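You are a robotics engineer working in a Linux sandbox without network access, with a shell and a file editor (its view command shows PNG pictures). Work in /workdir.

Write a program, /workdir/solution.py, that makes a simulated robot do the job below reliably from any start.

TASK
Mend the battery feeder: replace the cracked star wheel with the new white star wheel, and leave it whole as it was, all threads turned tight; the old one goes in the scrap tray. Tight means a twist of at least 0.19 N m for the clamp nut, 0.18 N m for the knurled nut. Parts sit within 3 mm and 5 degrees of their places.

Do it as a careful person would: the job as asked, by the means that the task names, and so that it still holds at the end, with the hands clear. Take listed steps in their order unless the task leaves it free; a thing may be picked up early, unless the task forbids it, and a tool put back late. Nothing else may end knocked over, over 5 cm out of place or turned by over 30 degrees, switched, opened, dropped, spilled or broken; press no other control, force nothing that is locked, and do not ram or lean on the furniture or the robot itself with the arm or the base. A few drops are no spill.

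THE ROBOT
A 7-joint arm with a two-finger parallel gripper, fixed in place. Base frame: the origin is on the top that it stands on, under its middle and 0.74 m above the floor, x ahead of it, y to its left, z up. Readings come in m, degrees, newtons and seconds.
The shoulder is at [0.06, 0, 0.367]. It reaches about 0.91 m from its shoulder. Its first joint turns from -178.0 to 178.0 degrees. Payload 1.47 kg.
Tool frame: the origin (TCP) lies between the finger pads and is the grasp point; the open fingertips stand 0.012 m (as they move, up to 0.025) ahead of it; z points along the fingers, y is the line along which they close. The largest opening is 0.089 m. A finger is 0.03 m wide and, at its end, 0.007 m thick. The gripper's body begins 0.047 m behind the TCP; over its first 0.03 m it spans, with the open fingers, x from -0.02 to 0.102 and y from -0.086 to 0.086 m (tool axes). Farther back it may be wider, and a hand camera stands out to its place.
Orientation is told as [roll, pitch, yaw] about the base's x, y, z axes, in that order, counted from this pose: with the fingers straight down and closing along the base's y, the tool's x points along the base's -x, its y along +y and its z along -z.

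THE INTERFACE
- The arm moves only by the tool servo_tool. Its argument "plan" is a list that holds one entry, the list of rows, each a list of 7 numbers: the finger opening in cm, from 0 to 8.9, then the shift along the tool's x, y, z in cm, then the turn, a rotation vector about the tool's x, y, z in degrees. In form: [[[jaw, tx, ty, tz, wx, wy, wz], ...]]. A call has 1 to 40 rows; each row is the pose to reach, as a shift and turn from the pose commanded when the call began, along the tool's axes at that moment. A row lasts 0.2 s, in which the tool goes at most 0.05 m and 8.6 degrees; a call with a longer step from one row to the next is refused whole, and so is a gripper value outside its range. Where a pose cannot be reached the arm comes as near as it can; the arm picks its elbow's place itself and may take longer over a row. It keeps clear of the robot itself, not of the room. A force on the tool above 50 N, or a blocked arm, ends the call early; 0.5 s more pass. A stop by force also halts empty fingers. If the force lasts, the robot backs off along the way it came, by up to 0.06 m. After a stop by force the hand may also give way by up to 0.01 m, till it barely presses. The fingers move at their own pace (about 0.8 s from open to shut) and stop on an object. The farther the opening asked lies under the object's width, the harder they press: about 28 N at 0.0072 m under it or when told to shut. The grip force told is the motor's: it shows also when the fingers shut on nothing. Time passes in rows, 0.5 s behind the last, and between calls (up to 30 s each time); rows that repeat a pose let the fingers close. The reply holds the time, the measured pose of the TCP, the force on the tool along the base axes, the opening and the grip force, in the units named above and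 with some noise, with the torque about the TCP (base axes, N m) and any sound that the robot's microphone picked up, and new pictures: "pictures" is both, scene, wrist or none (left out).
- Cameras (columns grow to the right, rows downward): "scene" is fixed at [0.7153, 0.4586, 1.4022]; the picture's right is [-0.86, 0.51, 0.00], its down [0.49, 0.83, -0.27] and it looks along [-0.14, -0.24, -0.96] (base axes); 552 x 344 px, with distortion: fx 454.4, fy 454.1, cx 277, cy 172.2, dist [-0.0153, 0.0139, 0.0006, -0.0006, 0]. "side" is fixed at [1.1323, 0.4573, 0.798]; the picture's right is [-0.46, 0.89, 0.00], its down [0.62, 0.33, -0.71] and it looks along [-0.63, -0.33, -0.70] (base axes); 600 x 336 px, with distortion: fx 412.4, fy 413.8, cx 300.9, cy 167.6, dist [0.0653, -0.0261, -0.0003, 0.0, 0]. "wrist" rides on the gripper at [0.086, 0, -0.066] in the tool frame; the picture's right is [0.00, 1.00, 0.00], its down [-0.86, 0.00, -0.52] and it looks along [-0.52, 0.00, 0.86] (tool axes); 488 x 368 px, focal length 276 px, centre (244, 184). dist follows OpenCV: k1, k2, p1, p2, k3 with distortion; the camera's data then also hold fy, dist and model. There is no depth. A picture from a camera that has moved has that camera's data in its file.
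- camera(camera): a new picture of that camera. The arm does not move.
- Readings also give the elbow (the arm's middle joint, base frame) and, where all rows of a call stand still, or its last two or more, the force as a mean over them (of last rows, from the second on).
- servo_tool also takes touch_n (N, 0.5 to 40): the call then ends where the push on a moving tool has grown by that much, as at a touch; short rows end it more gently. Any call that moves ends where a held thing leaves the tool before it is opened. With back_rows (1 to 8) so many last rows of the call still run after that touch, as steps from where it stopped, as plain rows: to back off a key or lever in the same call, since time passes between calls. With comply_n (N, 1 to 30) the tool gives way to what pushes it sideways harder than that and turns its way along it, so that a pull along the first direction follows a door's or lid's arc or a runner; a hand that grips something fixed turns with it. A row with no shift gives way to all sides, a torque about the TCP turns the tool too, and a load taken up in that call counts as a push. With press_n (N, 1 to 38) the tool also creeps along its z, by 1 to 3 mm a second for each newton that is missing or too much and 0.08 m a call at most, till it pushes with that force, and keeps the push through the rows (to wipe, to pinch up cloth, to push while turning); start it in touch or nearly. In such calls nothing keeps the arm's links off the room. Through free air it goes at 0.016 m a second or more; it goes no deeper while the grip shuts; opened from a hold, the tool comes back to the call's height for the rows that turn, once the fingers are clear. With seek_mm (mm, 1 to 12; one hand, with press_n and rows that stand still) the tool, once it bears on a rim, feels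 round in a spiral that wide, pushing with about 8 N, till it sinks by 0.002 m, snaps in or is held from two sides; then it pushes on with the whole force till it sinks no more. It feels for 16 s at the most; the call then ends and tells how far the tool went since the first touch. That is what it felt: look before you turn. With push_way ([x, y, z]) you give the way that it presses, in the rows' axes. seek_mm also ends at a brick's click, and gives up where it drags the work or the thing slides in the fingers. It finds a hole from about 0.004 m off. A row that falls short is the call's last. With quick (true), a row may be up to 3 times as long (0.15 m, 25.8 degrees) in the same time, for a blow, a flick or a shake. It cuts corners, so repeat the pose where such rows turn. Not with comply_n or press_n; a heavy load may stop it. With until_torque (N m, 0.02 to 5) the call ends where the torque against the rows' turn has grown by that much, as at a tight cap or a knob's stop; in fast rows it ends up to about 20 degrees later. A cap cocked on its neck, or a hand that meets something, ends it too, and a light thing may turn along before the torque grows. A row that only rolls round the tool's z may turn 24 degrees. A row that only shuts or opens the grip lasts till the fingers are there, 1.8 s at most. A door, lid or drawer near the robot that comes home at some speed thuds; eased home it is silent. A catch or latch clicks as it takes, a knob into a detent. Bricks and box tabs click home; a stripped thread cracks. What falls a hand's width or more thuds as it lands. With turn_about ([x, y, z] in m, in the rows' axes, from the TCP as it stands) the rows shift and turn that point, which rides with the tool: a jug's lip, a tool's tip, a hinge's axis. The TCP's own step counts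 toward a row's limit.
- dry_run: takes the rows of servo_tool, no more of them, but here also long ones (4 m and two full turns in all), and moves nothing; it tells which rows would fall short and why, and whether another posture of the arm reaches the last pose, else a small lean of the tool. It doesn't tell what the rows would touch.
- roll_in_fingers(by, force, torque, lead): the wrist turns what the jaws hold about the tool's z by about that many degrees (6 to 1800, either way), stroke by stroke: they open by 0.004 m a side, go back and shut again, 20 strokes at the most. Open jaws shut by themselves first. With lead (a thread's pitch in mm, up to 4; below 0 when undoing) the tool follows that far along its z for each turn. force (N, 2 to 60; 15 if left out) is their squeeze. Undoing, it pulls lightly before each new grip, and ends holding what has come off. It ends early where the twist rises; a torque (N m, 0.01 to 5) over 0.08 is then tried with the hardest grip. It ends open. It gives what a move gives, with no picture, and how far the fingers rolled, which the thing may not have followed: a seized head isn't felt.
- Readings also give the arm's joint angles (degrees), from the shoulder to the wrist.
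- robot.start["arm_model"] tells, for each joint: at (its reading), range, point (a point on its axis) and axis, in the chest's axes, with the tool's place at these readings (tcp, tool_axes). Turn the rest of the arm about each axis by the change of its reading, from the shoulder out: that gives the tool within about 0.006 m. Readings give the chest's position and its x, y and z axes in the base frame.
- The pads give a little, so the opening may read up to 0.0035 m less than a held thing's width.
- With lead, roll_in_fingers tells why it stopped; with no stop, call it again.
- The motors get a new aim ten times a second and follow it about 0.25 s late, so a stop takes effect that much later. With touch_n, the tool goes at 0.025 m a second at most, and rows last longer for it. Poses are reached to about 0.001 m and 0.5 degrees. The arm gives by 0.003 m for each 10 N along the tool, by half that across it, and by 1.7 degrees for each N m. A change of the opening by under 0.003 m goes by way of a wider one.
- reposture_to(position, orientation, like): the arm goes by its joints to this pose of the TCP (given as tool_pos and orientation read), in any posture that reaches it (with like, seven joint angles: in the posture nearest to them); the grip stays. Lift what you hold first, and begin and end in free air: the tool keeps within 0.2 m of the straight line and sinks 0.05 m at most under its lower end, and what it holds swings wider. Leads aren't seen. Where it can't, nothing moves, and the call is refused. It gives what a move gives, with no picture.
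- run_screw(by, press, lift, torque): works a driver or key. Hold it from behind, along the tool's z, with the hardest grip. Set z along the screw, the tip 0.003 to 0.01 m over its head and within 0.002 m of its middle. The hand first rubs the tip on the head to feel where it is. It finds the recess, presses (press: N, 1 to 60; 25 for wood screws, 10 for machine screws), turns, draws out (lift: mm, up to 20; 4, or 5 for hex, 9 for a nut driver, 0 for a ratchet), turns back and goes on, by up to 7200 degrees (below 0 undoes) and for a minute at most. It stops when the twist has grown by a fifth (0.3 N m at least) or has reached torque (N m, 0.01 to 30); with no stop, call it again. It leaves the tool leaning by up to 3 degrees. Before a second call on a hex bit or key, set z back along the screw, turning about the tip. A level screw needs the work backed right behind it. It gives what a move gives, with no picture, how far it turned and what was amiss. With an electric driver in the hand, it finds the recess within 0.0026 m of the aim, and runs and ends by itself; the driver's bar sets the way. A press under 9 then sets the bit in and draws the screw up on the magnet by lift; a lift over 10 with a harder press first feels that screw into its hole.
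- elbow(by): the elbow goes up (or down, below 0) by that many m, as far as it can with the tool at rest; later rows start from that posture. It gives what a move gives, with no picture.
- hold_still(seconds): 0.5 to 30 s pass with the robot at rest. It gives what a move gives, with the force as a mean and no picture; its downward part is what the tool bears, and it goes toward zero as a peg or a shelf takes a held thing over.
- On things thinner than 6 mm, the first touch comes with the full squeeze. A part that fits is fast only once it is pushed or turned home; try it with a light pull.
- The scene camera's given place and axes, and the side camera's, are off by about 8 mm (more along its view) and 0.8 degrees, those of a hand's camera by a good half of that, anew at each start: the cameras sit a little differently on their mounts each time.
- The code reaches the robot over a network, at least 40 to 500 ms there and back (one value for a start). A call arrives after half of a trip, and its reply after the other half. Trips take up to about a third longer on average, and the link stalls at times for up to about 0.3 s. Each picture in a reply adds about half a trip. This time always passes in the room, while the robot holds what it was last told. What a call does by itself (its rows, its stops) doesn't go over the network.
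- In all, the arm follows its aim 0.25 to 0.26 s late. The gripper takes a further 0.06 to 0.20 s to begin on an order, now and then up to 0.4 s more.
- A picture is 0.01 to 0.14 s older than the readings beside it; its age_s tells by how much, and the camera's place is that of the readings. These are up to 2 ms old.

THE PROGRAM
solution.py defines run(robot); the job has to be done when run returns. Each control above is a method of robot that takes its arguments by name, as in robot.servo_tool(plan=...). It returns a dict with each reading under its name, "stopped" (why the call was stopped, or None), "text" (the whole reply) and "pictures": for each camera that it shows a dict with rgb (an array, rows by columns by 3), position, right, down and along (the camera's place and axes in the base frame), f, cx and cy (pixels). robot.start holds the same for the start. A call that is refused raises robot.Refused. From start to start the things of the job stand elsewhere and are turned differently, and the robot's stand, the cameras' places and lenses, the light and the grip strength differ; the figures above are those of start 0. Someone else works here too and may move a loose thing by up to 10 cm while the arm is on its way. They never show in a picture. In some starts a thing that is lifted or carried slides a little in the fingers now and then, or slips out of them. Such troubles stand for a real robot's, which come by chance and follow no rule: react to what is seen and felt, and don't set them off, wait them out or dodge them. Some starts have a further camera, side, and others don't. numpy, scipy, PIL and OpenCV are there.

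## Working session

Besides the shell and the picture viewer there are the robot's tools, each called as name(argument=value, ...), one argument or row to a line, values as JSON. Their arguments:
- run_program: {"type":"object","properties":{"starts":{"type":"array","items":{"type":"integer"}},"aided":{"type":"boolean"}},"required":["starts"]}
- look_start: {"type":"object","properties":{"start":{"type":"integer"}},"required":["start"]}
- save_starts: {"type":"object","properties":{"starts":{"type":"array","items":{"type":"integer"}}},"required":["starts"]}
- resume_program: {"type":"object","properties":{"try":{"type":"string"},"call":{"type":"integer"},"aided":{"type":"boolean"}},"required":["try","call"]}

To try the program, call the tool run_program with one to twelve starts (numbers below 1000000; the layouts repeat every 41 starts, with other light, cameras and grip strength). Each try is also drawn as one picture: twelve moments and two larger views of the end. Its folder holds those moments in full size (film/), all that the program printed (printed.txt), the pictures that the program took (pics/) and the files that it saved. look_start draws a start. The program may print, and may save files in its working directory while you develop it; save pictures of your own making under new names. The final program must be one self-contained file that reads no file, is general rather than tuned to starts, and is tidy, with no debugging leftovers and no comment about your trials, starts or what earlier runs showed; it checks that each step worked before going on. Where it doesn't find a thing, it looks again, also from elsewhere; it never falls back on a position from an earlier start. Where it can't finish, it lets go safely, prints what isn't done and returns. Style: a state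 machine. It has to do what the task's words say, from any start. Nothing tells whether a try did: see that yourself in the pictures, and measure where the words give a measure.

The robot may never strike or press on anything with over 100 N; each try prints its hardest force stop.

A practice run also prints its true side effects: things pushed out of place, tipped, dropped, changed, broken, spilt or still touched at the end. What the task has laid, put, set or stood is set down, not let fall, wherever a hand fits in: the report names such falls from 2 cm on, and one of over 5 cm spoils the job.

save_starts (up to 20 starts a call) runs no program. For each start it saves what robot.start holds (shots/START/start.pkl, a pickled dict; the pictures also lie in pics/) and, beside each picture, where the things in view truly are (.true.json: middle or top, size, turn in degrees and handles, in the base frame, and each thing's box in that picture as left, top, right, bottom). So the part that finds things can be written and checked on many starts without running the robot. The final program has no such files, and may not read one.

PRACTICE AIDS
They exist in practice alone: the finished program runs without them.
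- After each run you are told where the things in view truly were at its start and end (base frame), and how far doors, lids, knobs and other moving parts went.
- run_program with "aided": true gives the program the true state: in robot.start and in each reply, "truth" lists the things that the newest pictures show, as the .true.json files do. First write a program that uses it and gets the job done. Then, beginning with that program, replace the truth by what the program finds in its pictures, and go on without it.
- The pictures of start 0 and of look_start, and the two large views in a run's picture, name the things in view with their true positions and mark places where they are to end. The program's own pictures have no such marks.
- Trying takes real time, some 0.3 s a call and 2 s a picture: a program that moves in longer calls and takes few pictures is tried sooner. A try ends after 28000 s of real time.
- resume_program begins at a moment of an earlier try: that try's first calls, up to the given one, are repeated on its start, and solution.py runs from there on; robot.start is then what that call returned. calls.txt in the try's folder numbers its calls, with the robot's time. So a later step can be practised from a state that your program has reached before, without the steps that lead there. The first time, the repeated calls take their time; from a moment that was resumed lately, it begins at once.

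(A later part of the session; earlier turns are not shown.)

```bash
cd /workdir && ls dev dev/src && wc -l dev/src/*.py && cat dev/build.sh && cat dev/src/a_geometry.py dev/src/b_parts.py
```

```text
dev:
base.py
build.sh
calls.py
ed.py
evalbench.py
evalcal.py
evalmap.py
evalplan.py
fit2.py
fit3.py
fit4.py
fitdims.py
geo.py
layouts.py
mont.py
posture.py
rec.py
showlog.py
src

dev/src:
a_geometry.py
b_parts.py
c_vision.py
d_arm.py
e_bench.py
f_job.py
t_posture.py
t_survey.py
z_debug.py
  159 dev/src/a_geometry.py
  189 dev/src/b_parts.py
  232 dev/src/c_vision.py
   81 dev/src/d_arm.py
  224 dev/src/e_bench.py
  577 dev/src/f_job.py
   31 dev/src/t_posture.py
   20 dev/src/t_survey.py
   73 dev/src/z_debug.py
 1586 total
cd /workdir; cat dev/src/[a-g]_*.py dev/src/z_debug.py > solution.py; python3 -m pyflakes solution.py 2>/dev/null; python3 -c "import ast;ast.parse(open('solution.py').read())"
"""Mend the battery feeder: strip it, scrap the cracked star wheel, rebuild it with the white one.

The hand camera is calibrated on the feeder. Every part is measured by fitting its edges to a
picture, both before it is gripped and while it is held. A state machine drives the steps.
Lengths are in m and angles in degrees. A pose is a 4 x 4 matrix.
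"""
from collections import Counter
from enum import Enum, auto
from functools import cache
from itertools import product

import cv2
import numpy as np
from scipy.spatial.transform import Rotation

MM = 0.001
UP = np.array([0.0, 0.0, 1.0])


# ---------------------------------------------------------------- poses

def pose(place=(0, 0, 0), turn=(0, 0, 0)):
    """The pose with this origin and this rotation vector."""
    result = np.eye(4)
    result[:3, :3] = Rotation.from_rotvec(turn, degrees=True).as_matrix()
    result[:3, 3] = place
    return result


def upright(x, y, z=0.0, yaw=0.0):
    return pose((x, y, z), (0, 0, yaw))


def inverse(frame):
    return np.linalg.inv(frame)


def apply(frame, points):
    return np.asarray(points, float) @ frame[:3, :3].T + frame[:3, 3]


def shifted(frame, by):
    """The pose moved along the base axes."""
    return pose(by) @ frame


def turn_of(frame):
    return Rotation.from_matrix(frame[:3, :3]).as_rotvec(degrees=True)


def bearing(vector):
    return float(np.degrees(np.arctan2(vector[1], vector[0])))


def yaw_of(frame):
    return bearing(frame[:3, 0])


def lean_of(frame):
    return float(np.degrees(np.arccos(np.clip(frame[2, 2], -1, 1))))


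def wrap(angle, period=360.0):
    return (angle + period / 2) % period - period / 2


def gap(one, other):
    """Level distance between the origins of two poses."""
    return float(np.linalg.norm(one[:2, 3] - other[:2, 3]))


# ---------------------------------------------------------------- shapes

def ring(radius, lobes=0, depth=0.0, count=72):
    """A round outline; with lobes, one that dips by depth between them."""
    angle = np.linspace(0, 2 * np.pi, count, endpoint=False)
    reach = radius - depth * (1 - np.cos(lobes * angle)) / 2
    return np.stack([reach * np.cos(angle), reach * np.sin(angle)], 1)


def box(length, width):
    return np.array([[1, -1], [1, 1], [-1, 1], [-1, -1]]) * [length / 2, width / 2]


def star(tip, corner, floor, half):
    """A wheel with eight straight pockets, the first one on the x axis."""
    sector = np.array([[corner, -half, 0], [floor, -half, 0], [floor, half, 0], [corner, half, 0],
                       [tip * np.cos(np.pi / 8), tip * np.sin(np.pi / 8), 0]])
    return np.vstack([apply(upright(0, 0, 0, 45 * k), sector)[:, :2] for k in range(8)])


class Solid:
    """An upright prism, or a hole of that shape. Sizes are given in mm."""
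    CELL = 0.5 * MM

    def __init__(self, outline, foot, top, at=(0, 0), hole=False, step=2.0, traced=True):
        self.outline = (outline + at) * MM
        self.foot, self.top = foot * MM, top * MM
        self.hole, self.step, self.traced = hole, step, traced
        points, normals = [], []
        for start, end in zip(self.outline, np.roll(self.outline, -1, 0)):
            length = np.linalg.norm(end - start)
            count = max(1, round(length / (step * MM)))
            along = (end - start) / length
            points += [start + along * length * (k + 0.5) / count for k in range(count)]
            normals += [[along[1], -along[0]]] * count
        self.points, self.normals = np.array(points), np.array(normals) * (-1 if hole else 1)
        self.corner = self.outline.min(0) - 6 * MM
        size = ((self.outline.max(0) - self.corner + 6 * MM) / self.CELL).astype(int)
        inside = np.zeros(size[::-1], np.uint8)
        corners = np.round((self.outline - self.corner) / self.CELL * 16).astype(np.int32)
        cv2.fillPoly(inside, [corners], 1, shift=4)
        self.depth = self.CELL * (cv2.distanceTransform(inside, cv2.DIST_L2, 5)
                                  - cv2.distanceTransform(1 - inside, cv2.DIST_L2, 5))

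    def covers(self, xy, margin=0.0):
        cell = np.round((xy - self.corner) / self.CELL).astype(int)
        column = np.clip(cell[..., 0], 0, self.depth.shape[1] - 1)
        row = np.clip(cell[..., 1], 0, self.depth.shape[0] - 1)
        return self.depth[row, column] > -margin

    def hides(self, points, eye, margin):
        """Which of the points lie behind this solid, as seen from the eye."""
        levels = np.linspace(self.foot, self.top, 2 + int((self.top - self.foot) / (3 * MM)))
        ray = eye - points
        share = (levels - points[:, 2:]) / (ray[:, 2:] + 1e-9)
        crossing = points[:, None, :2] + share[..., None] * ray[:, None, :2]
        ahead = (share > 0) & (share < 1) & (np.abs(levels - points[:, 2:]) > 1.5 * MM)
        return (self.covers(crossing, margin) & ahead).any(1)

    def edges(self, eye, focal):
        """Points, tangents and weights of the rims that show clearly from the eye."""
        near, far = (self.top, self.foot) if eye[2] > self.top else (self.foot, self.top)
        sight = eye - np.c_[self.points, np.full(len(self.points), near)]
        distance = np.linalg.norm(sight, axis=1)
        wall = (sight[:, :2] * self.normals).sum(1) * (self.top - self.foot) * focal / distance ** 2
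        tangents = np.c_[-self.normals[:, 1], self.normals[:, 0], np.zeros(len(wall))]
        rims = [(near, wall < 0.5, 1.0), (near, wall > 3, 0.4), (far, wall > 3, 0.4)]
        if self.hole:
            rims = [(near, np.isfinite(wall), 0.4)]
        return np.vstack([np.c_[self.points, np.full(len(wall), z), tangents,
                                np.full(len(wall), weight)][shown] for z, shown, weight in rims])


def mounted(solid, frame):
    """The solid, moved to a pose that is only shifted."""
    return Solid(solid.outline / MM, (solid.foot + frame[2, 3]) / MM, (solid.top + frame[2, 3]) / MM,
                 frame[:2, 3] / MM, step=solid.step, traced=solid.traced)


def hidden(points, eye, shape, frame, margin):
    """Which points of the base frame a shape at this pose hides from the eye."""
    local = inverse(frame)
    points, eye = apply(local, points), apply(local, eye)
    result = np.zeros(len(points), bool)
    for solid in shape:
        if not solid.hole:
            result |= solid.hides(points, eye, margin)
    return result


# ---------------------------------------------------------------- the feeder and its parts

class Thing:
    """A loose thing. Its frame lies at the middle of its foot.

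    colour: bounds on its lightness, redness and blueness as against the table's;
    period: the turn after which it fits the same again (0 if it is round).
    """

    def __init__(self, name, shape, colour, period):
        self.name, self.shape, self.colour, self.period = name, shape, np.array(colour), period
        self.radius = float(np.linalg.norm(shape[0].outline, axis=1).max())

    def yaws(self):
        """Enough turns to try when looking for its outline."""
        period = 45 if self.shape is WHEEL_SHAPE else self.period or 1
        return np.arange(0, period, np.clip(np.degrees(3 * MM / self.radius), 2.5, 6))


class Part(Thing):
    """A part of the feeder. Sizes are given in mm.

    seat: its place (x, z) on the feeder; span: its width between the fingers; tips: how far
    over its foot the fingertips go; pitch: the pitch of its thread, if it has one.
    """

    def __init__(self, name, shape, colour, period, seat, span, tips, pitch=0.0):
        super().__init__(name, shape, colour, period)
        self.span, self.tips, self.pitch = span * MM, tips * MM, pitch * MM
        self.seat = upright(seat[0] * MM, 0, seat[1] * MM)
        self.stud_top = (135 if seat[1] > 100 else 98) * MM
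        self.opening = self.span + 14 * MM

    def grip(self, yaw, tilt=0.0):
        """The tool's pose in the part's frame when it holds the part."""
        sine, cosine = np.sin(np.radians(tilt)), np.cos(np.radians(tilt))
        z = self.tips + fingertip(self.span) * cosine + 15 * MM * abs(sine)
        return upright(0, 0, 0, yaw) @ hand(10 * MM * sine, 0, z, 0, tilt)


FRAME = [Solid(box(249.4, 149.4), 0, 12.5, step=3), Solid(ring(17, count=24), 12, 20, traced=False),
         Solid(box(12, 12), 20, 98, traced=False)]
FRAME += [Solid(ring(4.6, count=16), 12.5, 17.4, (x, y)) for x in (-112, 112) for y in (-62, 62)]
FRAME += [Solid(ring(radius, count=16), foot, top, (x, 0), traced=False)
          for x in (-102, 102) for radius, foot, top in ((9, 12, 115), (3, 115, 135))]

WHEEL_SHAPE = [Solid(star(64.9, 62.35, 48, 13.8), 0.3, 7.5), Solid(ring(17.6, count=48), 7.5, 22),
               Solid(box(12.6, 12.6), 0, 22, hole=True, step=1)]
NUT_SHAPE = [Solid(ring(13.95, 18, 0.63, 108), 8, 18.3), Solid(ring(7, count=24), 0, 8, traced=False)]
KNOB_SHAPE = [Solid(ring(18.6, 6, 3.7), 9.2, 21.3), Solid(ring(8, count=24), 0, 9, traced=False)]
DISC_SHAPE = [Solid(ring(21), 0.8, 9.6), Solid(ring(4.8, count=16), 0, 9.8, hole=True)]
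SPACER_SHAPE = [Solid(ring(18.8), 1.2, 15.6), Solid(ring(9, count=24), 0, 15.6, hole=True)]
BAR_SHAPE = [Solid(box(235.8, 48), 0.3, 9.5, step=3)]
BAR_SHAPE += [Solid(ring(3.4, count=16), 0, 9.8, (x, 0), hole=True) for x in (-102, 102)]

TRAY_FLOOR = 4 * MM
TRAY_SHAPE = [Solid(box(199, 179), 0, 35, hole=True, step=3), Solid(box(200, 180), 0, 4, traced=False)]
TRAY_SHAPE += [Solid(box(*size), 0, 35, at, traced=False) for side in (-1, 1)
               for size, at in (((200, 3), (0, side * 88.5)), ((3, 180), (side * 98.5, 0)))]

TAN = [(-0.9, 0.7), (-0.1, 0.2), (-0.6, -0.08)]
PALE = [(0.0, 2.0), (-0.25, 0.0), (0.03, 0.4)]
AZURE = [(-2.0, 1.0), (-2.0, -0.25), (0.35, 2.0)]
GOLD = [(-1.5, 1.0), (-0.15, 0.5), (-3.0, -0.35)]
BLACK = [(-4.0, -0.3), (-0.35, 0.1), (-0.1, 0.5)]
STEEL = [(-0.9, 2.0), (-0.35, 0.02), (-0.08, 0.5)]
RED = [(-2.5, 0.3), (0.35, 2.5), (-0.3, 0.6)]

TRAY = Thing("scrap tray", TRAY_SHAPE, RED, 180)
CRACKED = Part("cracked star wheel", WHEEL_SHAPE, TAN, 90, (0, 20), 36, 10)
WHITE = Part("white star wheel", WHEEL_SHAPE, PALE, 90, (0, 20), 36, 10)
SPACER = Part("spacer", SPACER_SHAPE, BLACK, 0, (0, 42), 38, 3)
BLUE = Part("blue star wheel", WHEEL_SHAPE, AZURE, 90, (0, 58), 36, 10)
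DISC = Part("clamp disc", DISC_SHAPE, GOLD, 0, (0, 80), 42, 1.8)
KNOB = Part("clamp nut", KNOB_SHAPE, BLACK, 60, (0, 90.5), 36, 5, pitch=1.25)
BAR = Part("guard bar", BAR_SHAPE, GOLD, 180, (0, 115), 48, 1.2)
LEFT_NUT = Part("left knurled nut", NUT_SHAPE, STEEL, 20, (-102, 125), 28, 3.5, pitch=1.0)
RIGHT_NUT = Part("right knurled nut", NUT_SHAPE, STEEL, 20, (102, 125), 28, 3.5, pitch=1.0)

TAKE_OFF = [RIGHT_NUT, LEFT_NUT, BAR, KNOB, DISC, BLUE, SPACER, CRACKED]
PUT_ON = [WHITE, SPACER, BLUE, DISC, KNOB, BAR, LEFT_NUT, RIGHT_NUT]
WHOLE_FEEDER = FRAME + [mounted(solid, part.seat) for part in TAKE_OFF for solid in part.shape
                        if not solid.hole and part in (BAR, BLUE, CRACKED)]
WHOLE_FEEDER += [Solid(ring(21, count=24), 42, 113, traced=False)]
WHOLE_FEEDER += [Solid(ring(14, count=24), 125, 144, (x, 0), traced=False) for x in (-102, 102)]


# ---------------------------------------------------------------- the robot's build

SHOULDER = np.array([0.06, 0.0, 0.367])
DOWN = np.diag([-1.0, 1.0, -1.0, 1.0])
LINKS = np.array([[0.0525, 0, 0.293], [-0.0775, 0, 0.3425], [-0.076, 0, 0.2468]])    # upper arm to TCP
WIDEST = 0.089
STAND = [Solid(box(300, 370), 0, 110, (0, 38), traced=False), Solid(ring(75), 0, 450, (60, 0), traced=False),
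         Solid(ring(45), 0, 1000, (-90, 170), traced=False)]


def fingertip(width):
    """How far the fingertips stand ahead of the TCP at this opening."""
    return float(np.sqrt(0.055 ** 2 - (0.035465 - (0.0889 - width) / 2) ** 2) - 0.030039)


def finger_sections(width, side):
    """Corners of a finger's blade and of its links, in the tool's frame."""
    profiles = [[(0, 0), (8, 0), (16, 42), (0, 42)], [(0, 42), (24, 40), (55, 62), (5, 62)]]
    return [np.array([[x * MM, side * (width / 2 + out * MM), fingertip(width) - back * MM]
                      for x in (-15, 15) for out, back in profile]) for profile in profiles]


@cache
def hand_points(width):
    """Points on the underside of the fingers, the gripper's body, the camera and the wrist."""
    tip, half = fingertip(width) / MM, width / 2 / MM
    fingers = [(x, side * (half + out), tip - back) for x in (-15, -5, 5, 15) for side in (-1, 1)
               for out, back in ((1, 0), (8, 0), (13, 20), (24, 38), (34, 50), (44, 62))]
    body = [(x, y, -47) for x in range(-20, 41, 10) for y in range(-60, 61, 10)]
    camera = [(x, y, -47) for x in range(42, 103, 10) for y in range(-24, 25, 12)]
    wrist = [(x, y, -z) for z in (100, 150, 200) for x, y in ring(60, count=24)]
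    return np.array(fingers + body + camera + wrist) * MM


def hand(x, y, z, yaw, tilt=0.0):
    """The tool pointing down, its camera opposite to yaw; tilt raises the camera's side."""
    return upright(x, y, z, yaw) @ DOWN @ pose(turn=(0, tilt, 0))


def hand_yaw(tool):
    return bearing(tool[:3, 1]) - 90


def azimuth(place):
    return bearing(np.asarray(place)[:2] - SHOULDER[:2])


def wrist_angle(tool):
    """About what the last joint reads with the tool at this pose."""
    return wrap(azimuth(tool[:3, 3]) - hand_yaw(tool) - 180)


def hand_at(x, y, z, wrist):
    return hand(x, y, z, azimuth((x, y)) - 180 - wrist)


def polar(reach, swing):
    """The level place at this distance and bearing from the shoulder."""
    return apply(upright(*SHOULDER[:2], 0, swing), (reach, 0, 0))[:2]


def tool_at(joints):
    """The tool's pose at these joint angles."""
    result = pose(SHOULDER)
    for link, axes, angles in zip(LINKS, ("ZYZ", "Y", "ZY"), (joints[:3], joints[3], joints[4:6])):
        result = result @ pose(turn=Rotation.from_euler(axes, angles, True).as_rotvec(True)) @ pose(link)
    return result @ upright(0, 0, 0, joints[6] + 180)


def posture(tool):
    """The joint angles that give this pose with the elbow straight up, or None if out of reach."""
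    upper, fore = np.linalg.norm(LINKS[:2], axis=1)
    slants = np.arctan2(LINKS[:2, 0], LINKS[:2, 2])
    along = tool[:3, 2]
    flange = tool[:3, 3] - LINKS[2, 2] * along - SHOULDER
    hinge = np.array([-flange[1], flange[0], 0])
    for _ in range(4):
        offset = np.cross(hinge, along)
        offset /= np.linalg.norm(offset)
        wrist = flange - LINKS[2, 0] * offset
        level, span = np.hypot(*wrist[:2]), np.linalg.norm(wrist)
        if not fore - upper < span < fore + upper:
            return None
        bend = np.arccos((span ** 2 - upper ** 2 - fore ** 2) / (2 * upper * fore))
        lift = np.arctan2(level, wrist[2]) - np.arctan2(fore * np.sin(bend), upper + fore * np.cos(bend))
        pitch = lift + bend - slants[1]
        normal = np.array([-wrist[1], wrist[0], 0]) / level
        forearm = np.r_[np.sin(pitch) * wrist[:2] / level, np.cos(pitch)]
        hinge = np.cross(forearm, along)
        hinge = np.copysign(1, hinge @ normal) * hinge + 0.04 * normal
        hinge /= np.linalg.norm(hinge)

    def angle(start, end, axis):
        return np.arctan2(np.cross(start, end) @ axis, start @ end)

    if np.linalg.norm(np.cross(hinge, along) - offset) > 0.2:
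        return None
    return np.degrees([np.arctan2(wrist[1], wrist[0]), lift - slants[0], 0, pitch - lift + slants[0],
                       angle(normal, hinge, forearm), angle(forearm, along, hinge),
                       angle(-offset, tool[:3, 0], along)])
```

```bash
cd /workdir && cat dev/src/c_vision.py
```

```text
# ---------------------------------------------------------------- pictures

class View:
    """A picture with its camera. A hand camera's view knows the tool's pose and the opening."""

    def __init__(self, picture, tool=None, width=None):
        self.rgb = np.asarray(picture["rgb"], np.float32)
        self.smooth = cv2.GaussianBlur(self.rgb, (0, 0), 0.6)
        axes = np.array([picture["right"], picture["down"], picture["along"]]).T
        self.given = pose(picture["position"], Rotation.from_matrix(axes).as_rotvec(degrees=True))
        self.focal = np.array([picture["f"], picture.get("fy", picture["f"])])
        self.centre = np.array([picture["cx"], picture["cy"]]) - 0.5
        self.distortion = picture.get("dist")
        self.tool, self.width = tool, width
        self.set_mount(np.eye(4), 18)

    def set_mount(self, mount, margin=3):
        """Correct the camera's pose, and mask the fingers with a margin in pixels."""
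        self.camera = self.given @ mount
        self.clear = np.zeros(self.rgb.shape[:2], np.uint8)
        self.clear[3:-3, 3:-3] = 1
        if self.tool is None:
            return
        for side in (-1, 1):
            for section in finger_sections(self.width, side):
                pixels = self.project(apply(self.tool, section))
                hull = cv2.convexHull(np.round(pixels).astype(np.int32))
                cv2.fillPoly(self.clear, [hull], 0)
                cv2.polylines(self.clear, [hull], True, 0, 2 * margin)

    @property
    def eye(self):
        return self.camera[:3, 3]

    def project(self, points, camera=None):
        local = apply(inverse(self.camera if camera is None else camera), points)
        flat = np.clip(local[..., :2] / np.maximum(local[..., 2:], 1e-4), -3, 3)
        if self.distortion is not None:
            k1, k2, p1, p2, k3 = self.distortion
            x, y = flat[..., 0], flat[..., 1]
            r2 = np.minimum(x * x + y * y, 1.0)
            gain = 1 + r2 * (k1 + r2 * (k2 + r2 * k3))
            flat = np.stack([x * gain + 2 * p1 * x * y + p2 * (r2 + 2 * x * x),
                             y * gain + p1 * (r2 + 2 * y * y) + 2 * p2 * x * y], -1)
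        return flat * self.focal + self.centre

    def sample(self, pixels, image=None):
        grid = np.asarray(pixels, np.float32)
        grid = grid[:, None] if grid.ndim == 2 else grid
        values = cv2.remap(self.smooth if image is None else image, grid, None, cv2.INTER_LINEAR)
        return values[:, 0] if np.ndim(pixels) == 2 else values

    def shows(self, pixels):
        return self.sample(pixels, self.clear) > 0

    def flatten(self, grid, z):
        """The colours at a grid of level places, and which of them the picture shows."""
        pixels = self.project(np.dstack([grid, np.full(grid.shape[:2], z)]))
        return self.sample(pixels), self.shows(pixels)


class Trace:
    """The visible edges of a shape in one view, each paired with the picture's nearest edge."""

    def __init__(self, view, shape, frame, others, reach):
        eye = apply(inverse(frame), view.eye)
        rims = np.vstack([solid.edges(eye, view.focal[0]) for solid in shape if solid.traced])
        points = apply(frame, rims[:, :3])
        shown = view.shows(view.project(points)) & ~hidden(points, view.eye, shape, frame, -0.8 * MM)
        for other, place in others:
            shown &= ~hidden(points, view.eye, other, place, 1.5 * MM)
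        self.view, self.points, self.weight = view, rims[shown, :3], rims[shown, 6]
        self.seen = float(shown.mean())
        self.normal = self.target = np.zeros((0, 2))
        self.strength = np.zeros(0)
        if shown.any():
            self.match(frame, rims[shown, 3:6], reach)

    def match(self, frame, tangents, reach):
        pixels = self.view.project(apply(frame, self.points))
        along = self.view.project(apply(frame, self.points + 0.1 * MM * tangents)) - pixels
        along /= np.linalg.norm(along, axis=1, keepdims=True) + 1e-9
        self.normal = np.stack([along[:, 1], -along[:, 0]], 1)
        offsets = np.arange(-reach - 1, reach + 1.01, 0.5)
        line = pixels[:, None] + offsets[:, None] * self.normal[:, None]
        profile = sum(self.view.sample(line + k * along[:, None]) for k in (-1, 0, 1)) / 3
        slope = np.linalg.norm(profile[:, 2:] - profile[:, :-2], axis=2)
        slope /= np.linalg.norm(profile[:, 1:-1], axis=2) + 60
        before, here, after = slope[:, :-2], slope[:, 1:-1], slope[:, 2:]
        offsets = offsets[2:-2]
        peaks = np.where((here >= before) & (here > after), here, 0)
        best = (np.sqrt(peaks) * np.exp(-0.5 * (offsets / reach) ** 2)).argmax(1)
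        pick = np.arange(len(best)), best
        bend = np.maximum(2 * here[pick] - before[pick] - after[pick], 1e-6)
        offset = offsets[best] + np.clip(0.25 * (after[pick] - before[pick]) / bend, -0.5, 0.5)
        self.target = pixels + offset[:, None] * self.normal
        self.strength = peaks[pick] ** 2 / (peaks[pick] ** 2 + 0.035 ** 2)

    def misses(self, frame, camera=None):
        pixels = self.view.project(apply(frame, self.points), camera)
        return ((pixels - self.target) * self.normal).sum(1)

    def support(self, frame):
        """The share of the visible outline that lies on an edge in the picture."""
        if len(self.points) < 12:
            return 0.0
        near = np.exp(-0.5 * (self.misses(frame) / 0.9) ** 2)
        return float(np.average(near * self.strength, weights=self.weight))


def solve(misses, weights, start, spread, scale):
    """Robust least squares; spread tells how far each unknown is expected to be from zero."""
    values, spread = np.array(start, float), np.asarray(spread, float)
    steps = np.diag(spread) * 1e-3
    base = misses(values)
    slopes = np.stack([misses(values + step) - base for step in steps], 1) * 1e3
    change = np.zeros(len(values))
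    for _ in range(6):
        weight = weights / (1 + ((base + slopes @ change) / scale) ** 2) ** 2
        normal = slopes.T @ (slopes * weight[:, None]) + np.eye(len(values))
        change = -np.linalg.solve(normal, slopes.T @ (weight * base) + values / spread)
    return values + change * spread


def fit(views, shape, place_of, spread, others=(), reaches=(4, 3, 2, 1.5, 1.5)):
    """Fit a shape whose pose is place_of(unknowns). Returns the pose and its support."""
    values = np.zeros(len(spread))
    for reach in reaches:
        traces = [Trace(view, shape, place_of(values), others, reach) for view in views]
        weights = np.concatenate([trace.weight * trace.strength for trace in traces])
        values = solve(lambda v: np.concatenate([trace.misses(place_of(v)) for trace in traces]),
                       weights, values, spread, 0.6 * reach)
    frame = place_of(values)
    return frame, max(trace.support(frame) for trace in traces)


def level_grid(centre, radius, cell):
    steps = np.arange(-round(radius / cell), round(radius / cell) + 1) * cell
    return np.dstack(np.meshgrid(centre[0] + steps, centre[1] + steps))


def scan(view, solid, z, centre, radius, yaws, count, coloured):
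    """The upright poses, with foot at z, where the solid's top best matches the picture.

    Edges along its rim count, and so does its colour, which coloured tells for each pixel.
    """
    size = np.linalg.norm(solid.points, axis=1).max()
    cell = max(1.5 * MM, size / 36)
    half = int(size / cell) + 2
    grid = level_grid(centre, radius + half * cell, cell)
    colours, shown = view.flatten(grid, z + solid.top)
    colours = cv2.GaussianBlur(colours, (0, 0), 0.8)
    by_x, by_y = (cv2.Sobel(colours, -1, *order, scale=1 / 8) for order in ((1, 0), (0, 1)))
    xx, yy, xy = (by_x * by_x).sum(2), (by_y * by_y).sum(2), (by_x * by_y).sum(2)
    shown = cv2.erode(shown.astype(np.uint8), np.ones((5, 5), np.uint8))
    gain = shown / (xx + yy + (0.025 * (np.linalg.norm(colours, axis=2) + 60)) ** 2)
    fields = np.dstack([(xx - yy) * gain, 2 * xy * gain, shown * (coloured(colours) - 0.5)]).astype(np.float32)
    scores = []
    for yaw in yaws:
        rim = solid.points @ upright(0, 0, 0, yaw)[:2, :2].T / cell
        double = 2 * (np.arctan2(solid.normals[:, 1], solid.normals[:, 0]) + np.radians(yaw))
        kernel = np.zeros((2 * half + 1, 2 * half + 1, 3), np.float32)
        for layer, scale, weights in ((0, 1, np.cos(double)), (1, 1, np.sin(double)), (2, 0.75, 1.0)):
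            columns, rows = np.round(scale * rim).astype(int).T + half
            np.add.at(kernel, (rows, columns, layer), weights / len(rim))
        scores.append(cv2.matchTemplate(fields, kernel, cv2.TM_CCORR))
    best, turns = np.max(scores, 0), np.argmax(scores, 0)
    found = []
    while len(found) < count and best.max() > 0.2:
        row, column = np.unravel_index(best.argmax(), best.shape)
        found.append(upright(*grid[row + half, column + half], z, yaws[turns[row, column]]))
        cv2.circle(best, (int(column), int(row)), 3, -1, -1)
    return found


def tint(colours):
    """Lightness, redness and blueness, on a scale where the light's own colour only adds."""
    red, green, blue = np.moveaxis(np.log(colours + 6), -1, 0)
    return np.stack([green, red - green, blue - green], -1)


def yellow(colours):
    red, green, blue = np.moveaxis(colours, -1, 0)
    return (green - blue > 0.45 * green + 8) & (green > 0.6 * red) & (red > green)


def yellow_bar(view):
    """The rough pose of the feeder under the biggest yellow bar in a view, or None."""
    cell = 4 * MM
    grid = level_grid(SHOULDER, 0.9, cell)
    colours, shown = view.flatten(grid, BAR.seat[2, 3] + BAR_SHAPE[0].top)
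    count, labels, stats, _ = cv2.connectedComponentsWithStats((yellow(colours) & shown).astype(np.uint8))
    if count < 2:
        return None
    places = grid[labels == 1 + stats[1:, cv2.CC_STAT_AREA].argmax()]
    middle = places.mean(0)
    axes = np.linalg.svd(places - middle, full_matrices=False)[2]
    length, width = np.ptp((places - middle) @ axes.T, axis=0)
    if not (0.17 < length < 0.28 and 0.03 < width < 0.09):
        return None
    return upright(*middle, 0, bearing(axes[0]))


def sight_feeder(view, rough, radius):
    """The whole feeder's edges in a view that may be off by the radius, or None."""
    starts = [rough]
    if radius:
        yaws = yaw_of(rough) + np.arange(-6, 7, 1.5)
        bars = scan(view, BAR_SHAPE[0], BAR.seat[2, 3], rough[:2, 3], radius, yaws, 4, yellow)
        starts = [bar @ inverse(BAR.seat) for bar in bars]
    for start in starts:
        frame, support = fit([view], WHOLE_FEEDER, lambda v: start @ pose(v[:3], v[3:]),
                             [0.01] * 3 + [2] * 3, reaches=(8, 6, 4, 3, 2, 1.5))
        if support > 0.68:
            return Trace(view, WHOLE_FEEDER, frame, (), 1.5)
    return None


def calibrate(sightings, feeder):
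    """The camera's mount and the feeder's pose that agree with the edges matched in all views."""
    def misses(values):
        mount, place = pose(values[:3], values[3:6]), feeder @ upright(*values[6:8], 0, values[8])
        return np.concatenate([trace.misses(place, trace.view.given @ mount) for trace in sightings])

    weights = np.concatenate([trace.weight * trace.strength for trace in sightings])
    values = np.zeros(9)
    for scale in (100, 20, 4, 1.5):
        values = solve(misses, weights, values, [0.01] * 3 + [1] * 3 + [0.05, 0.05, 10], scale)
    return (pose(values[:3], values[3:6]), feeder @ upright(*values[6:8], 0, values[8]),
            float(np.median(np.abs(misses(values)))))
```

```bash
cd /workdir && cat dev/src/d_arm.py dev/src/e_bench.py
```

```text
# ---------------------------------------------------------------- the arm

class Trouble(Exception):
    """A step did not work out."""


class Arm:
    """Moves the tool. Every move starts from the measured pose, so errors do not add up."""

    def __init__(self, robot):
        self.robot, self.reading = robot, robot.start
        self.jaw = WIDEST
        self.mount = None

    @property
    def tool(self):
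        turn = Rotation.from_euler("xyz", self.reading["orientation"], degrees=True)
        return pose(self.reading["tool_pos"], turn.as_rotvec(degrees=True)) @ DOWN

    @property
    def width(self):
        return self.reading["width"]

    @property
    def twist(self):
        return self.reading["wrist_torque"][2]

    @property
    def stopped(self):
        return self.reading["stopped"]

    def send(self, steps, **options):
        """Run rows of shift (m) and turn along the tool's axes."""
        rows = [[100 * self.jaw, *(100 * np.asarray(step[:3])), *step[3:]] for step in steps]
        self.reading = self.robot.servo_tool(plan=[np.array(rows, float).tolist()], **options)

    def move(self, goal, step=0.04, **options):
        """Go straight to a nearby pose, by rows of this length."""
        change = inverse(self.tool) @ goal
        whole = np.r_[change[:3, 3], turn_of(change)]
        count = min(39, int(max(np.linalg.norm(whole[:3]) / step, np.linalg.norm(whole[3:]) / 8)) + 1)
        self.send([whole * k / count for k in range(1, count + 1)] + [whole], **options)

    def joints_for(self, goal):
        joints = posture(goal)
        if joints is None:
            raise Trouble("the place is out of reach")
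        return joints

    def sweep(self, goal):
        """The poses that the tool passes in a swing to the goal."""
        return [tool_at(joints) for joints in np.linspace(self.reading["joint angles"], self.joints_for(goal), 30)]

    def swing(self, goal):
        """Go by the joints to a pose, which also brings the elbow back up."""
        turn = Rotation.from_matrix((goal @ DOWN)[:3, :3]).as_euler("xyz", degrees=True)
        self.reading = self.robot.reposture_to(position=goal[:3, 3].tolist(), orientation=turn.tolist(),
                                               like=self.joints_for(goal).tolist())

    def roll(self, angle, advance=0.0, wait=0, rate=23.5, **options):
        """Turn about the tool's axis while advancing along it, after some rows at rest."""
        count = int(abs(angle) / rate) + 1
        self.send([np.zeros(6)] * wait + [np.array([0, 0, advance, 0, 0, angle]) * k / count
                                          for k in range(1, count + 1)], **options)

    def rest(self, rows=2, **options):
        self.send([np.zeros(6)] * rows, **options)

    def set_jaw(self, opening):
        self.jaw = opening
        self.rest(1)

    def look(self):
        """A picture from the hand camera, with the arm at rest."""
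        self.rest(pictures="wrist")
        view = View(self.reading["pictures"]["wrist"], self.tool, self.width)
        if self.mount is not None:
            view.set_mount(self.mount)
        return view


# ---------------------------------------------------------------- the workbench

class Bench:
    """The table's surface, the feeder's pose and the place of every thing that is not held.

    Maps lie in the feeder's frame, turned so that +y is the back, where the leaflet leans.
    """
    CELL = 3 * MM
    HALF = 200
    LEAFLET_SLOPE, LEAFLET_TOP = 2.0, 0.275

    def __init__(self, feeder, views):
        self.feeder = feeder
        self.local = level_grid((0, 0), self.HALF * self.CELL, self.CELL)
        beyond = (np.abs(self.local) - (0.125, 0.075)).max(2)
        beside = (beyond > 0.015) & (beyond < 0.06)
        self.table = np.zeros(beyond.shape, bool)
        tints = []
        for view in views:
            colours, shown = view.flatten(self.to_base(self.local), 0.0)
            seen = tint(cv2.GaussianBlur(colours, (0, 0), 0.9))
            tints.append(np.median(seen[beside & shown], 0))
            self.table |= shown & (np.abs(seen - tints[-1]) < (0.45, 0.05, 0.07)).all(2)
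        self.table_tint = np.median(tints, 0)
        self.table = self.opened(self.table, 3)
        if np.percentile(self.local[self.table][:, 1], (2, 98)).sum() < 0:
            self.feeder, self.table = feeder @ upright(0, 0, 0, 180), self.table[::-1, ::-1].copy()
        self.places = {part: self.feeder @ part.seat for part in TAKE_OFF}
        self.fitted = set(TAKE_OFF)
        self.spots = {}
        self.fixtures = np.zeros(self.table.shape, np.float32)

    def map_fixtures(self):
        """Take what stands unexplained behind the feeder for the leaflet, and add the stand."""
        known = self.relief(self.things()) > 0
        self.table |= self.grown(known, 0.009) > 0
        behind = self.opened(~self.table & (self.local[..., 1] > 0.1), 11)
        _, labels, stats, _ = cv2.connectedComponentsWithStats(behind.astype(np.uint8))
        behind &= stats[labels, cv2.CC_STAT_AREA] * self.CELL ** 2 > 0.025
        depth = np.zeros(self.table.shape, np.float32)
        for row in range(1, len(depth)):
            depth[row] = (depth[row - 1] + self.CELL) * behind[row]
        leaflet = cv2.dilate(depth, np.ones((1, 15), np.uint8)) * self.LEAFLET_SLOPE
        self.fixtures = np.maximum(np.minimum(leaflet, self.LEAFLET_TOP), self.relief([(STAND, np.eye(4))]))

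    @staticmethod
    def opened(mask, cells):
        return cv2.morphologyEx(mask.astype(np.uint8), cv2.MORPH_OPEN, np.ones((cells, cells), np.uint8)) > 0

    def grown(self, image, by):
        size = 2 * round(by / self.CELL) + 1
        return cv2.dilate(image.astype(np.float32), cv2.getStructuringElement(cv2.MORPH_ELLIPSE, (size, size)))

    def to_base(self, places):
        return places @ self.feeder[:2, :2].T + self.feeder[:2, 3]

    def cells(self, points):
        """Column and row of points of the base frame."""
        local = (points[..., :2] - self.feeder[:2, 3]) @ self.feeder[:2, :2]
        return np.clip(np.round(local / self.CELL).astype(np.int32) + self.HALF, 0, 2 * self.HALF)

    def read(self, image, points):
        cells = self.cells(points)
        return image[cells[..., 1], cells[..., 0]]

    def things(self, without=None):
        """Shape and pose of the feeder's frame and of every thing at rest."""
        return [(FRAME, self.feeder)] + [(thing.shape, place) for thing, place in self.places.items()
                                         if thing is not without]

    def relief(self, things):
        heights = np.zeros(self.table.shape, np.float32)
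        rims = [apply(place, [(*corner, z) for z in (solid.foot, solid.top) for corner in solid.outline])
                for shape, place in things for solid in shape if not solid.hole]
        for rim in sorted(rims, key=lambda points: points[:, 2].max()):
            cv2.fillPoly(heights, [cv2.convexHull(self.cells(rim))], float(rim[:, 2].max()))
        return heights

    def heights(self, without=None):
        return np.maximum(self.fixtures, self.relief(self.things(without)))

    # ------------------------------------------------------------ seeing

    def coloured(self, thing, colours):
        seen = tint(colours) - self.table_tint
        return ((seen > thing.colour[:, 0]) & (seen < thing.colour[:, 1])).all(-1)

    def has_colour(self, view, thing, place):
        solid = thing.shape[0]
        pixels = view.project(apply(place, np.c_[0.75 * solid.points, np.full(len(solid.points), solid.top)]))
        shown = view.shows(pixels)
        return shown.mean() > 0.3 and self.coloured(thing, view.sample(pixels[shown])).mean() > 0.5

    def spot(self, view, thing, centre, radius, z=0.0):
        """The pose of a thing that stands upright at this height near the centre, or None."""
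        others = self.things(thing)
        taken = [place for other, place in self.places.items()
                 if other is not thing and other is not TRAY and abs(place[2, 3] - z) < 5 * MM]
        best, least = None, 0.5
        for start in scan(view, thing.shape[0], z, centre, radius, thing.yaws(), 6,
                          lambda colours: self.coloured(thing, colours)):
            if any(gap(start, place) < 0.012 for place in taken) or not self.has_colour(view, thing, start):
                continue
            place, support = fit([view], thing.shape, lambda v: start @ upright(v[0], v[1], 0, v[2]),
                                 (0.003, 0.003, 6), others)
            if support > least:
                best, least = place, support
            if least > 0.75:
                break
        if best is None or thing.shape is not WHEEL_SHAPE:
            return best
        return max((best, best @ upright(0, 0, 0, 45)),
                   key=lambda place: Trace(view, WHEEL_SHAPE[2:], place, (), 2).support(place))

    def seated(self, view, part):
        """The part's pose if the view shows it on its seat, else None."""
        seat, others = self.feeder @ part.seat, self.things(part)
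        starts = [seat @ upright(0, 0, 0, yaw) for yaw in (part.yaws()[::2] if part.pitch else [0])]
        place, support = max((fit([view], part.shape, lambda v: start @ upright(*v),
                                  (0.4 * MM, 0.4 * MM, 2 * MM, 4), others) for start in starts),
                             key=lambda result: result[1])
        there = support > 0.45 and np.linalg.norm(place[:3, 3] - seat[:3, 3]) < 2.2 * MM
        return place if there else None

    def held(self, view, part, in_hand):
        """The part's pose in the tool's frame as the view shows it, or None."""
        pad = fingertip(part.span) - 5 * MM

        def measure(guess, spread):
            def place_of(v):
                return view.tool @ pose(v[:3] + (0, 0, pad), (v[3], v[4], 0)) @ pose((0, 0, -pad)) \
                    @ guess @ upright(0, 0, 0, v[5])
            place, support = fit([view], part.shape, place_of, spread)
            return inverse(view.tool) @ place, support

        loose = (3 * MM, 0.7 * MM, 3 * MM, 0.7, 6, 6)
        spins = part.yaws()[::2] if part.pitch else [0]
        best, support = max((measure(in_hand @ upright(0, 0, 0, spin), loose) for spin in spins),
                            key=lambda result: result[1])
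        steady, firm = measure(in_hand @ upright(0, 0, 0, yaw_of(inverse(in_hand) @ best)),
                               (1.5 * MM, 0.5 * MM, 0.2 * MM, 0.2, 0.3, 3))
        if firm > max(0.5, support - 0.04):
            return steady
        if support < 0.65:
            for x, z, tilt in product((0, -5 * MM, 5 * MM), (0, 4 * MM, 8 * MM), (0, -12, 12, -25, 25)):
                guess = pose((x, 0, z + pad), (0, tilt, 0)) @ pose((0, 0, -pad)) @ in_hand
                best, support = max((best, support), measure(guess, loose), key=lambda result: result[1])
                if support > 0.75:
                    break
        return best if support > 0.55 else None

    def note(self, thing, place):
        """Record a thing's place, with the turn nearest to the one that it had."""
        if thing in self.places and thing.period:
            turn = yaw_of(self.places[thing]) - yaw_of(place)
            place = place @ upright(0, 0, 0, thing.period * round(turn / thing.period))
        self.places[thing] = place

    def feeder_in(self, view, held=()):
        """The feeder's pose as this view shows it, which takes out the arm's own error there."""
        others = self.things()[1:] + list(held)
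        return fit([view], FRAME, lambda v: self.feeder @ upright(v[0], v[1], 0, v[2]),
                   (0.15 * MM, 0.15 * MM, 0.05), others, (2, 1.5))[0]

    # ------------------------------------------------------------ planning

    def effort(self, tool, width, maps):
        """How awkward a pose of the tool is; infinite if it cannot be taken."""
        joints = posture(tool)
        if joints is None:
            return np.inf
        bend, twist, wrist = joints[3], abs(joints[4]), abs(joints[6])
        if not 36 < bend < 174 or twist > 70 or wrist > 160:
            return np.inf
        points = apply(tool, hand_points(width))
        close, wide = (np.min(points[:, 2] - self.read(heights, points)) for heights in maps)
        if close < -1 * MM:
            return np.inf
        strain = max(0.0, 60 - bend) / 15 + max(0.0, bend - 167) / 5 + (twist / 50) ** 2 + (wrist / 160) ** 4
        return strain + 2.0 * (wide < -1 * MM)

    def maps(self, without=None):
        """Height maps with a narrow and with a wide berth."""
        heights = self.heights(without)
        return self.grown(heights, 0.003), self.grown(heights, 0.009)

    def ceiling(self, points):
        """The heights that points have to keep in passing."""
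        return np.maximum(self.read(self.grown(self.heights(), 0.018), points), 0.04) + 0.018

    def block(self, place, radius):
        """Keep clear of a place where something unknown was felt."""
        self.table &= np.linalg.norm(self.to_base(self.local) - place[:2, 3], axis=2) > min(radius, 0.07)

    def choose_spot(self, part):
        """Reserve a free place on the table, near the part's seat, where the hand has room."""
        self.spots.pop(part, None)
        things = self.things(part) + [(other.shape, spot) for other, spot in self.spots.items()]
        heights = np.maximum(self.fixtures, self.relief(things))
        free = (self.table & (heights == 0)).astype(np.uint8)
        room = cv2.distanceTransform(free, cv2.DIST_L2, 5) * self.CELL
        places = self.to_base(self.local[::3, ::3].reshape(-1, 2))
        home = (self.feeder @ part.seat)[:2, 3]
        options = []
        for yaw in yaw_of(self.feeder) + (np.arange(0, 180, 30) if part is BAR else np.zeros(1)):
            if part is BAR:
                spine = np.outer(np.linspace(-0.1, 0.1, 9), upright(0, 0, 0, yaw)[:2, 0])
                spare = self.read(room, places[:, None] + spine).min(1) - 0.024
            else:
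                spare = self.read(room, places) - part.radius
            cost = np.linalg.norm(places - home, axis=1) + 6 * np.maximum(0, 0.035 - spare)
            reach = np.linalg.norm(places - SHOULDER[:2], axis=1)
            usable = np.flatnonzero((spare > 0.012) & (reach > 0.27) & (reach < 0.68))
            options += [(cost[k], *places[k], yaw) for k in usable]
        maps = self.grown(heights, 0.009), self.grown(heights, 0.021)
        for _, x, y, yaw in sorted(options)[:400]:
            spot = upright(x, y, 0, yaw)
            turns = (0, 180) if part is BAR else range(0, 360, 45)
            if sum(self.effort(spot @ part.grip(turn), part.opening, maps) < 3 for turn in turns) > len(turns) // 4:
                self.spots[part] = spot
                return spot
        raise Trouble(f"there is no room to put the {part.name} down")
```

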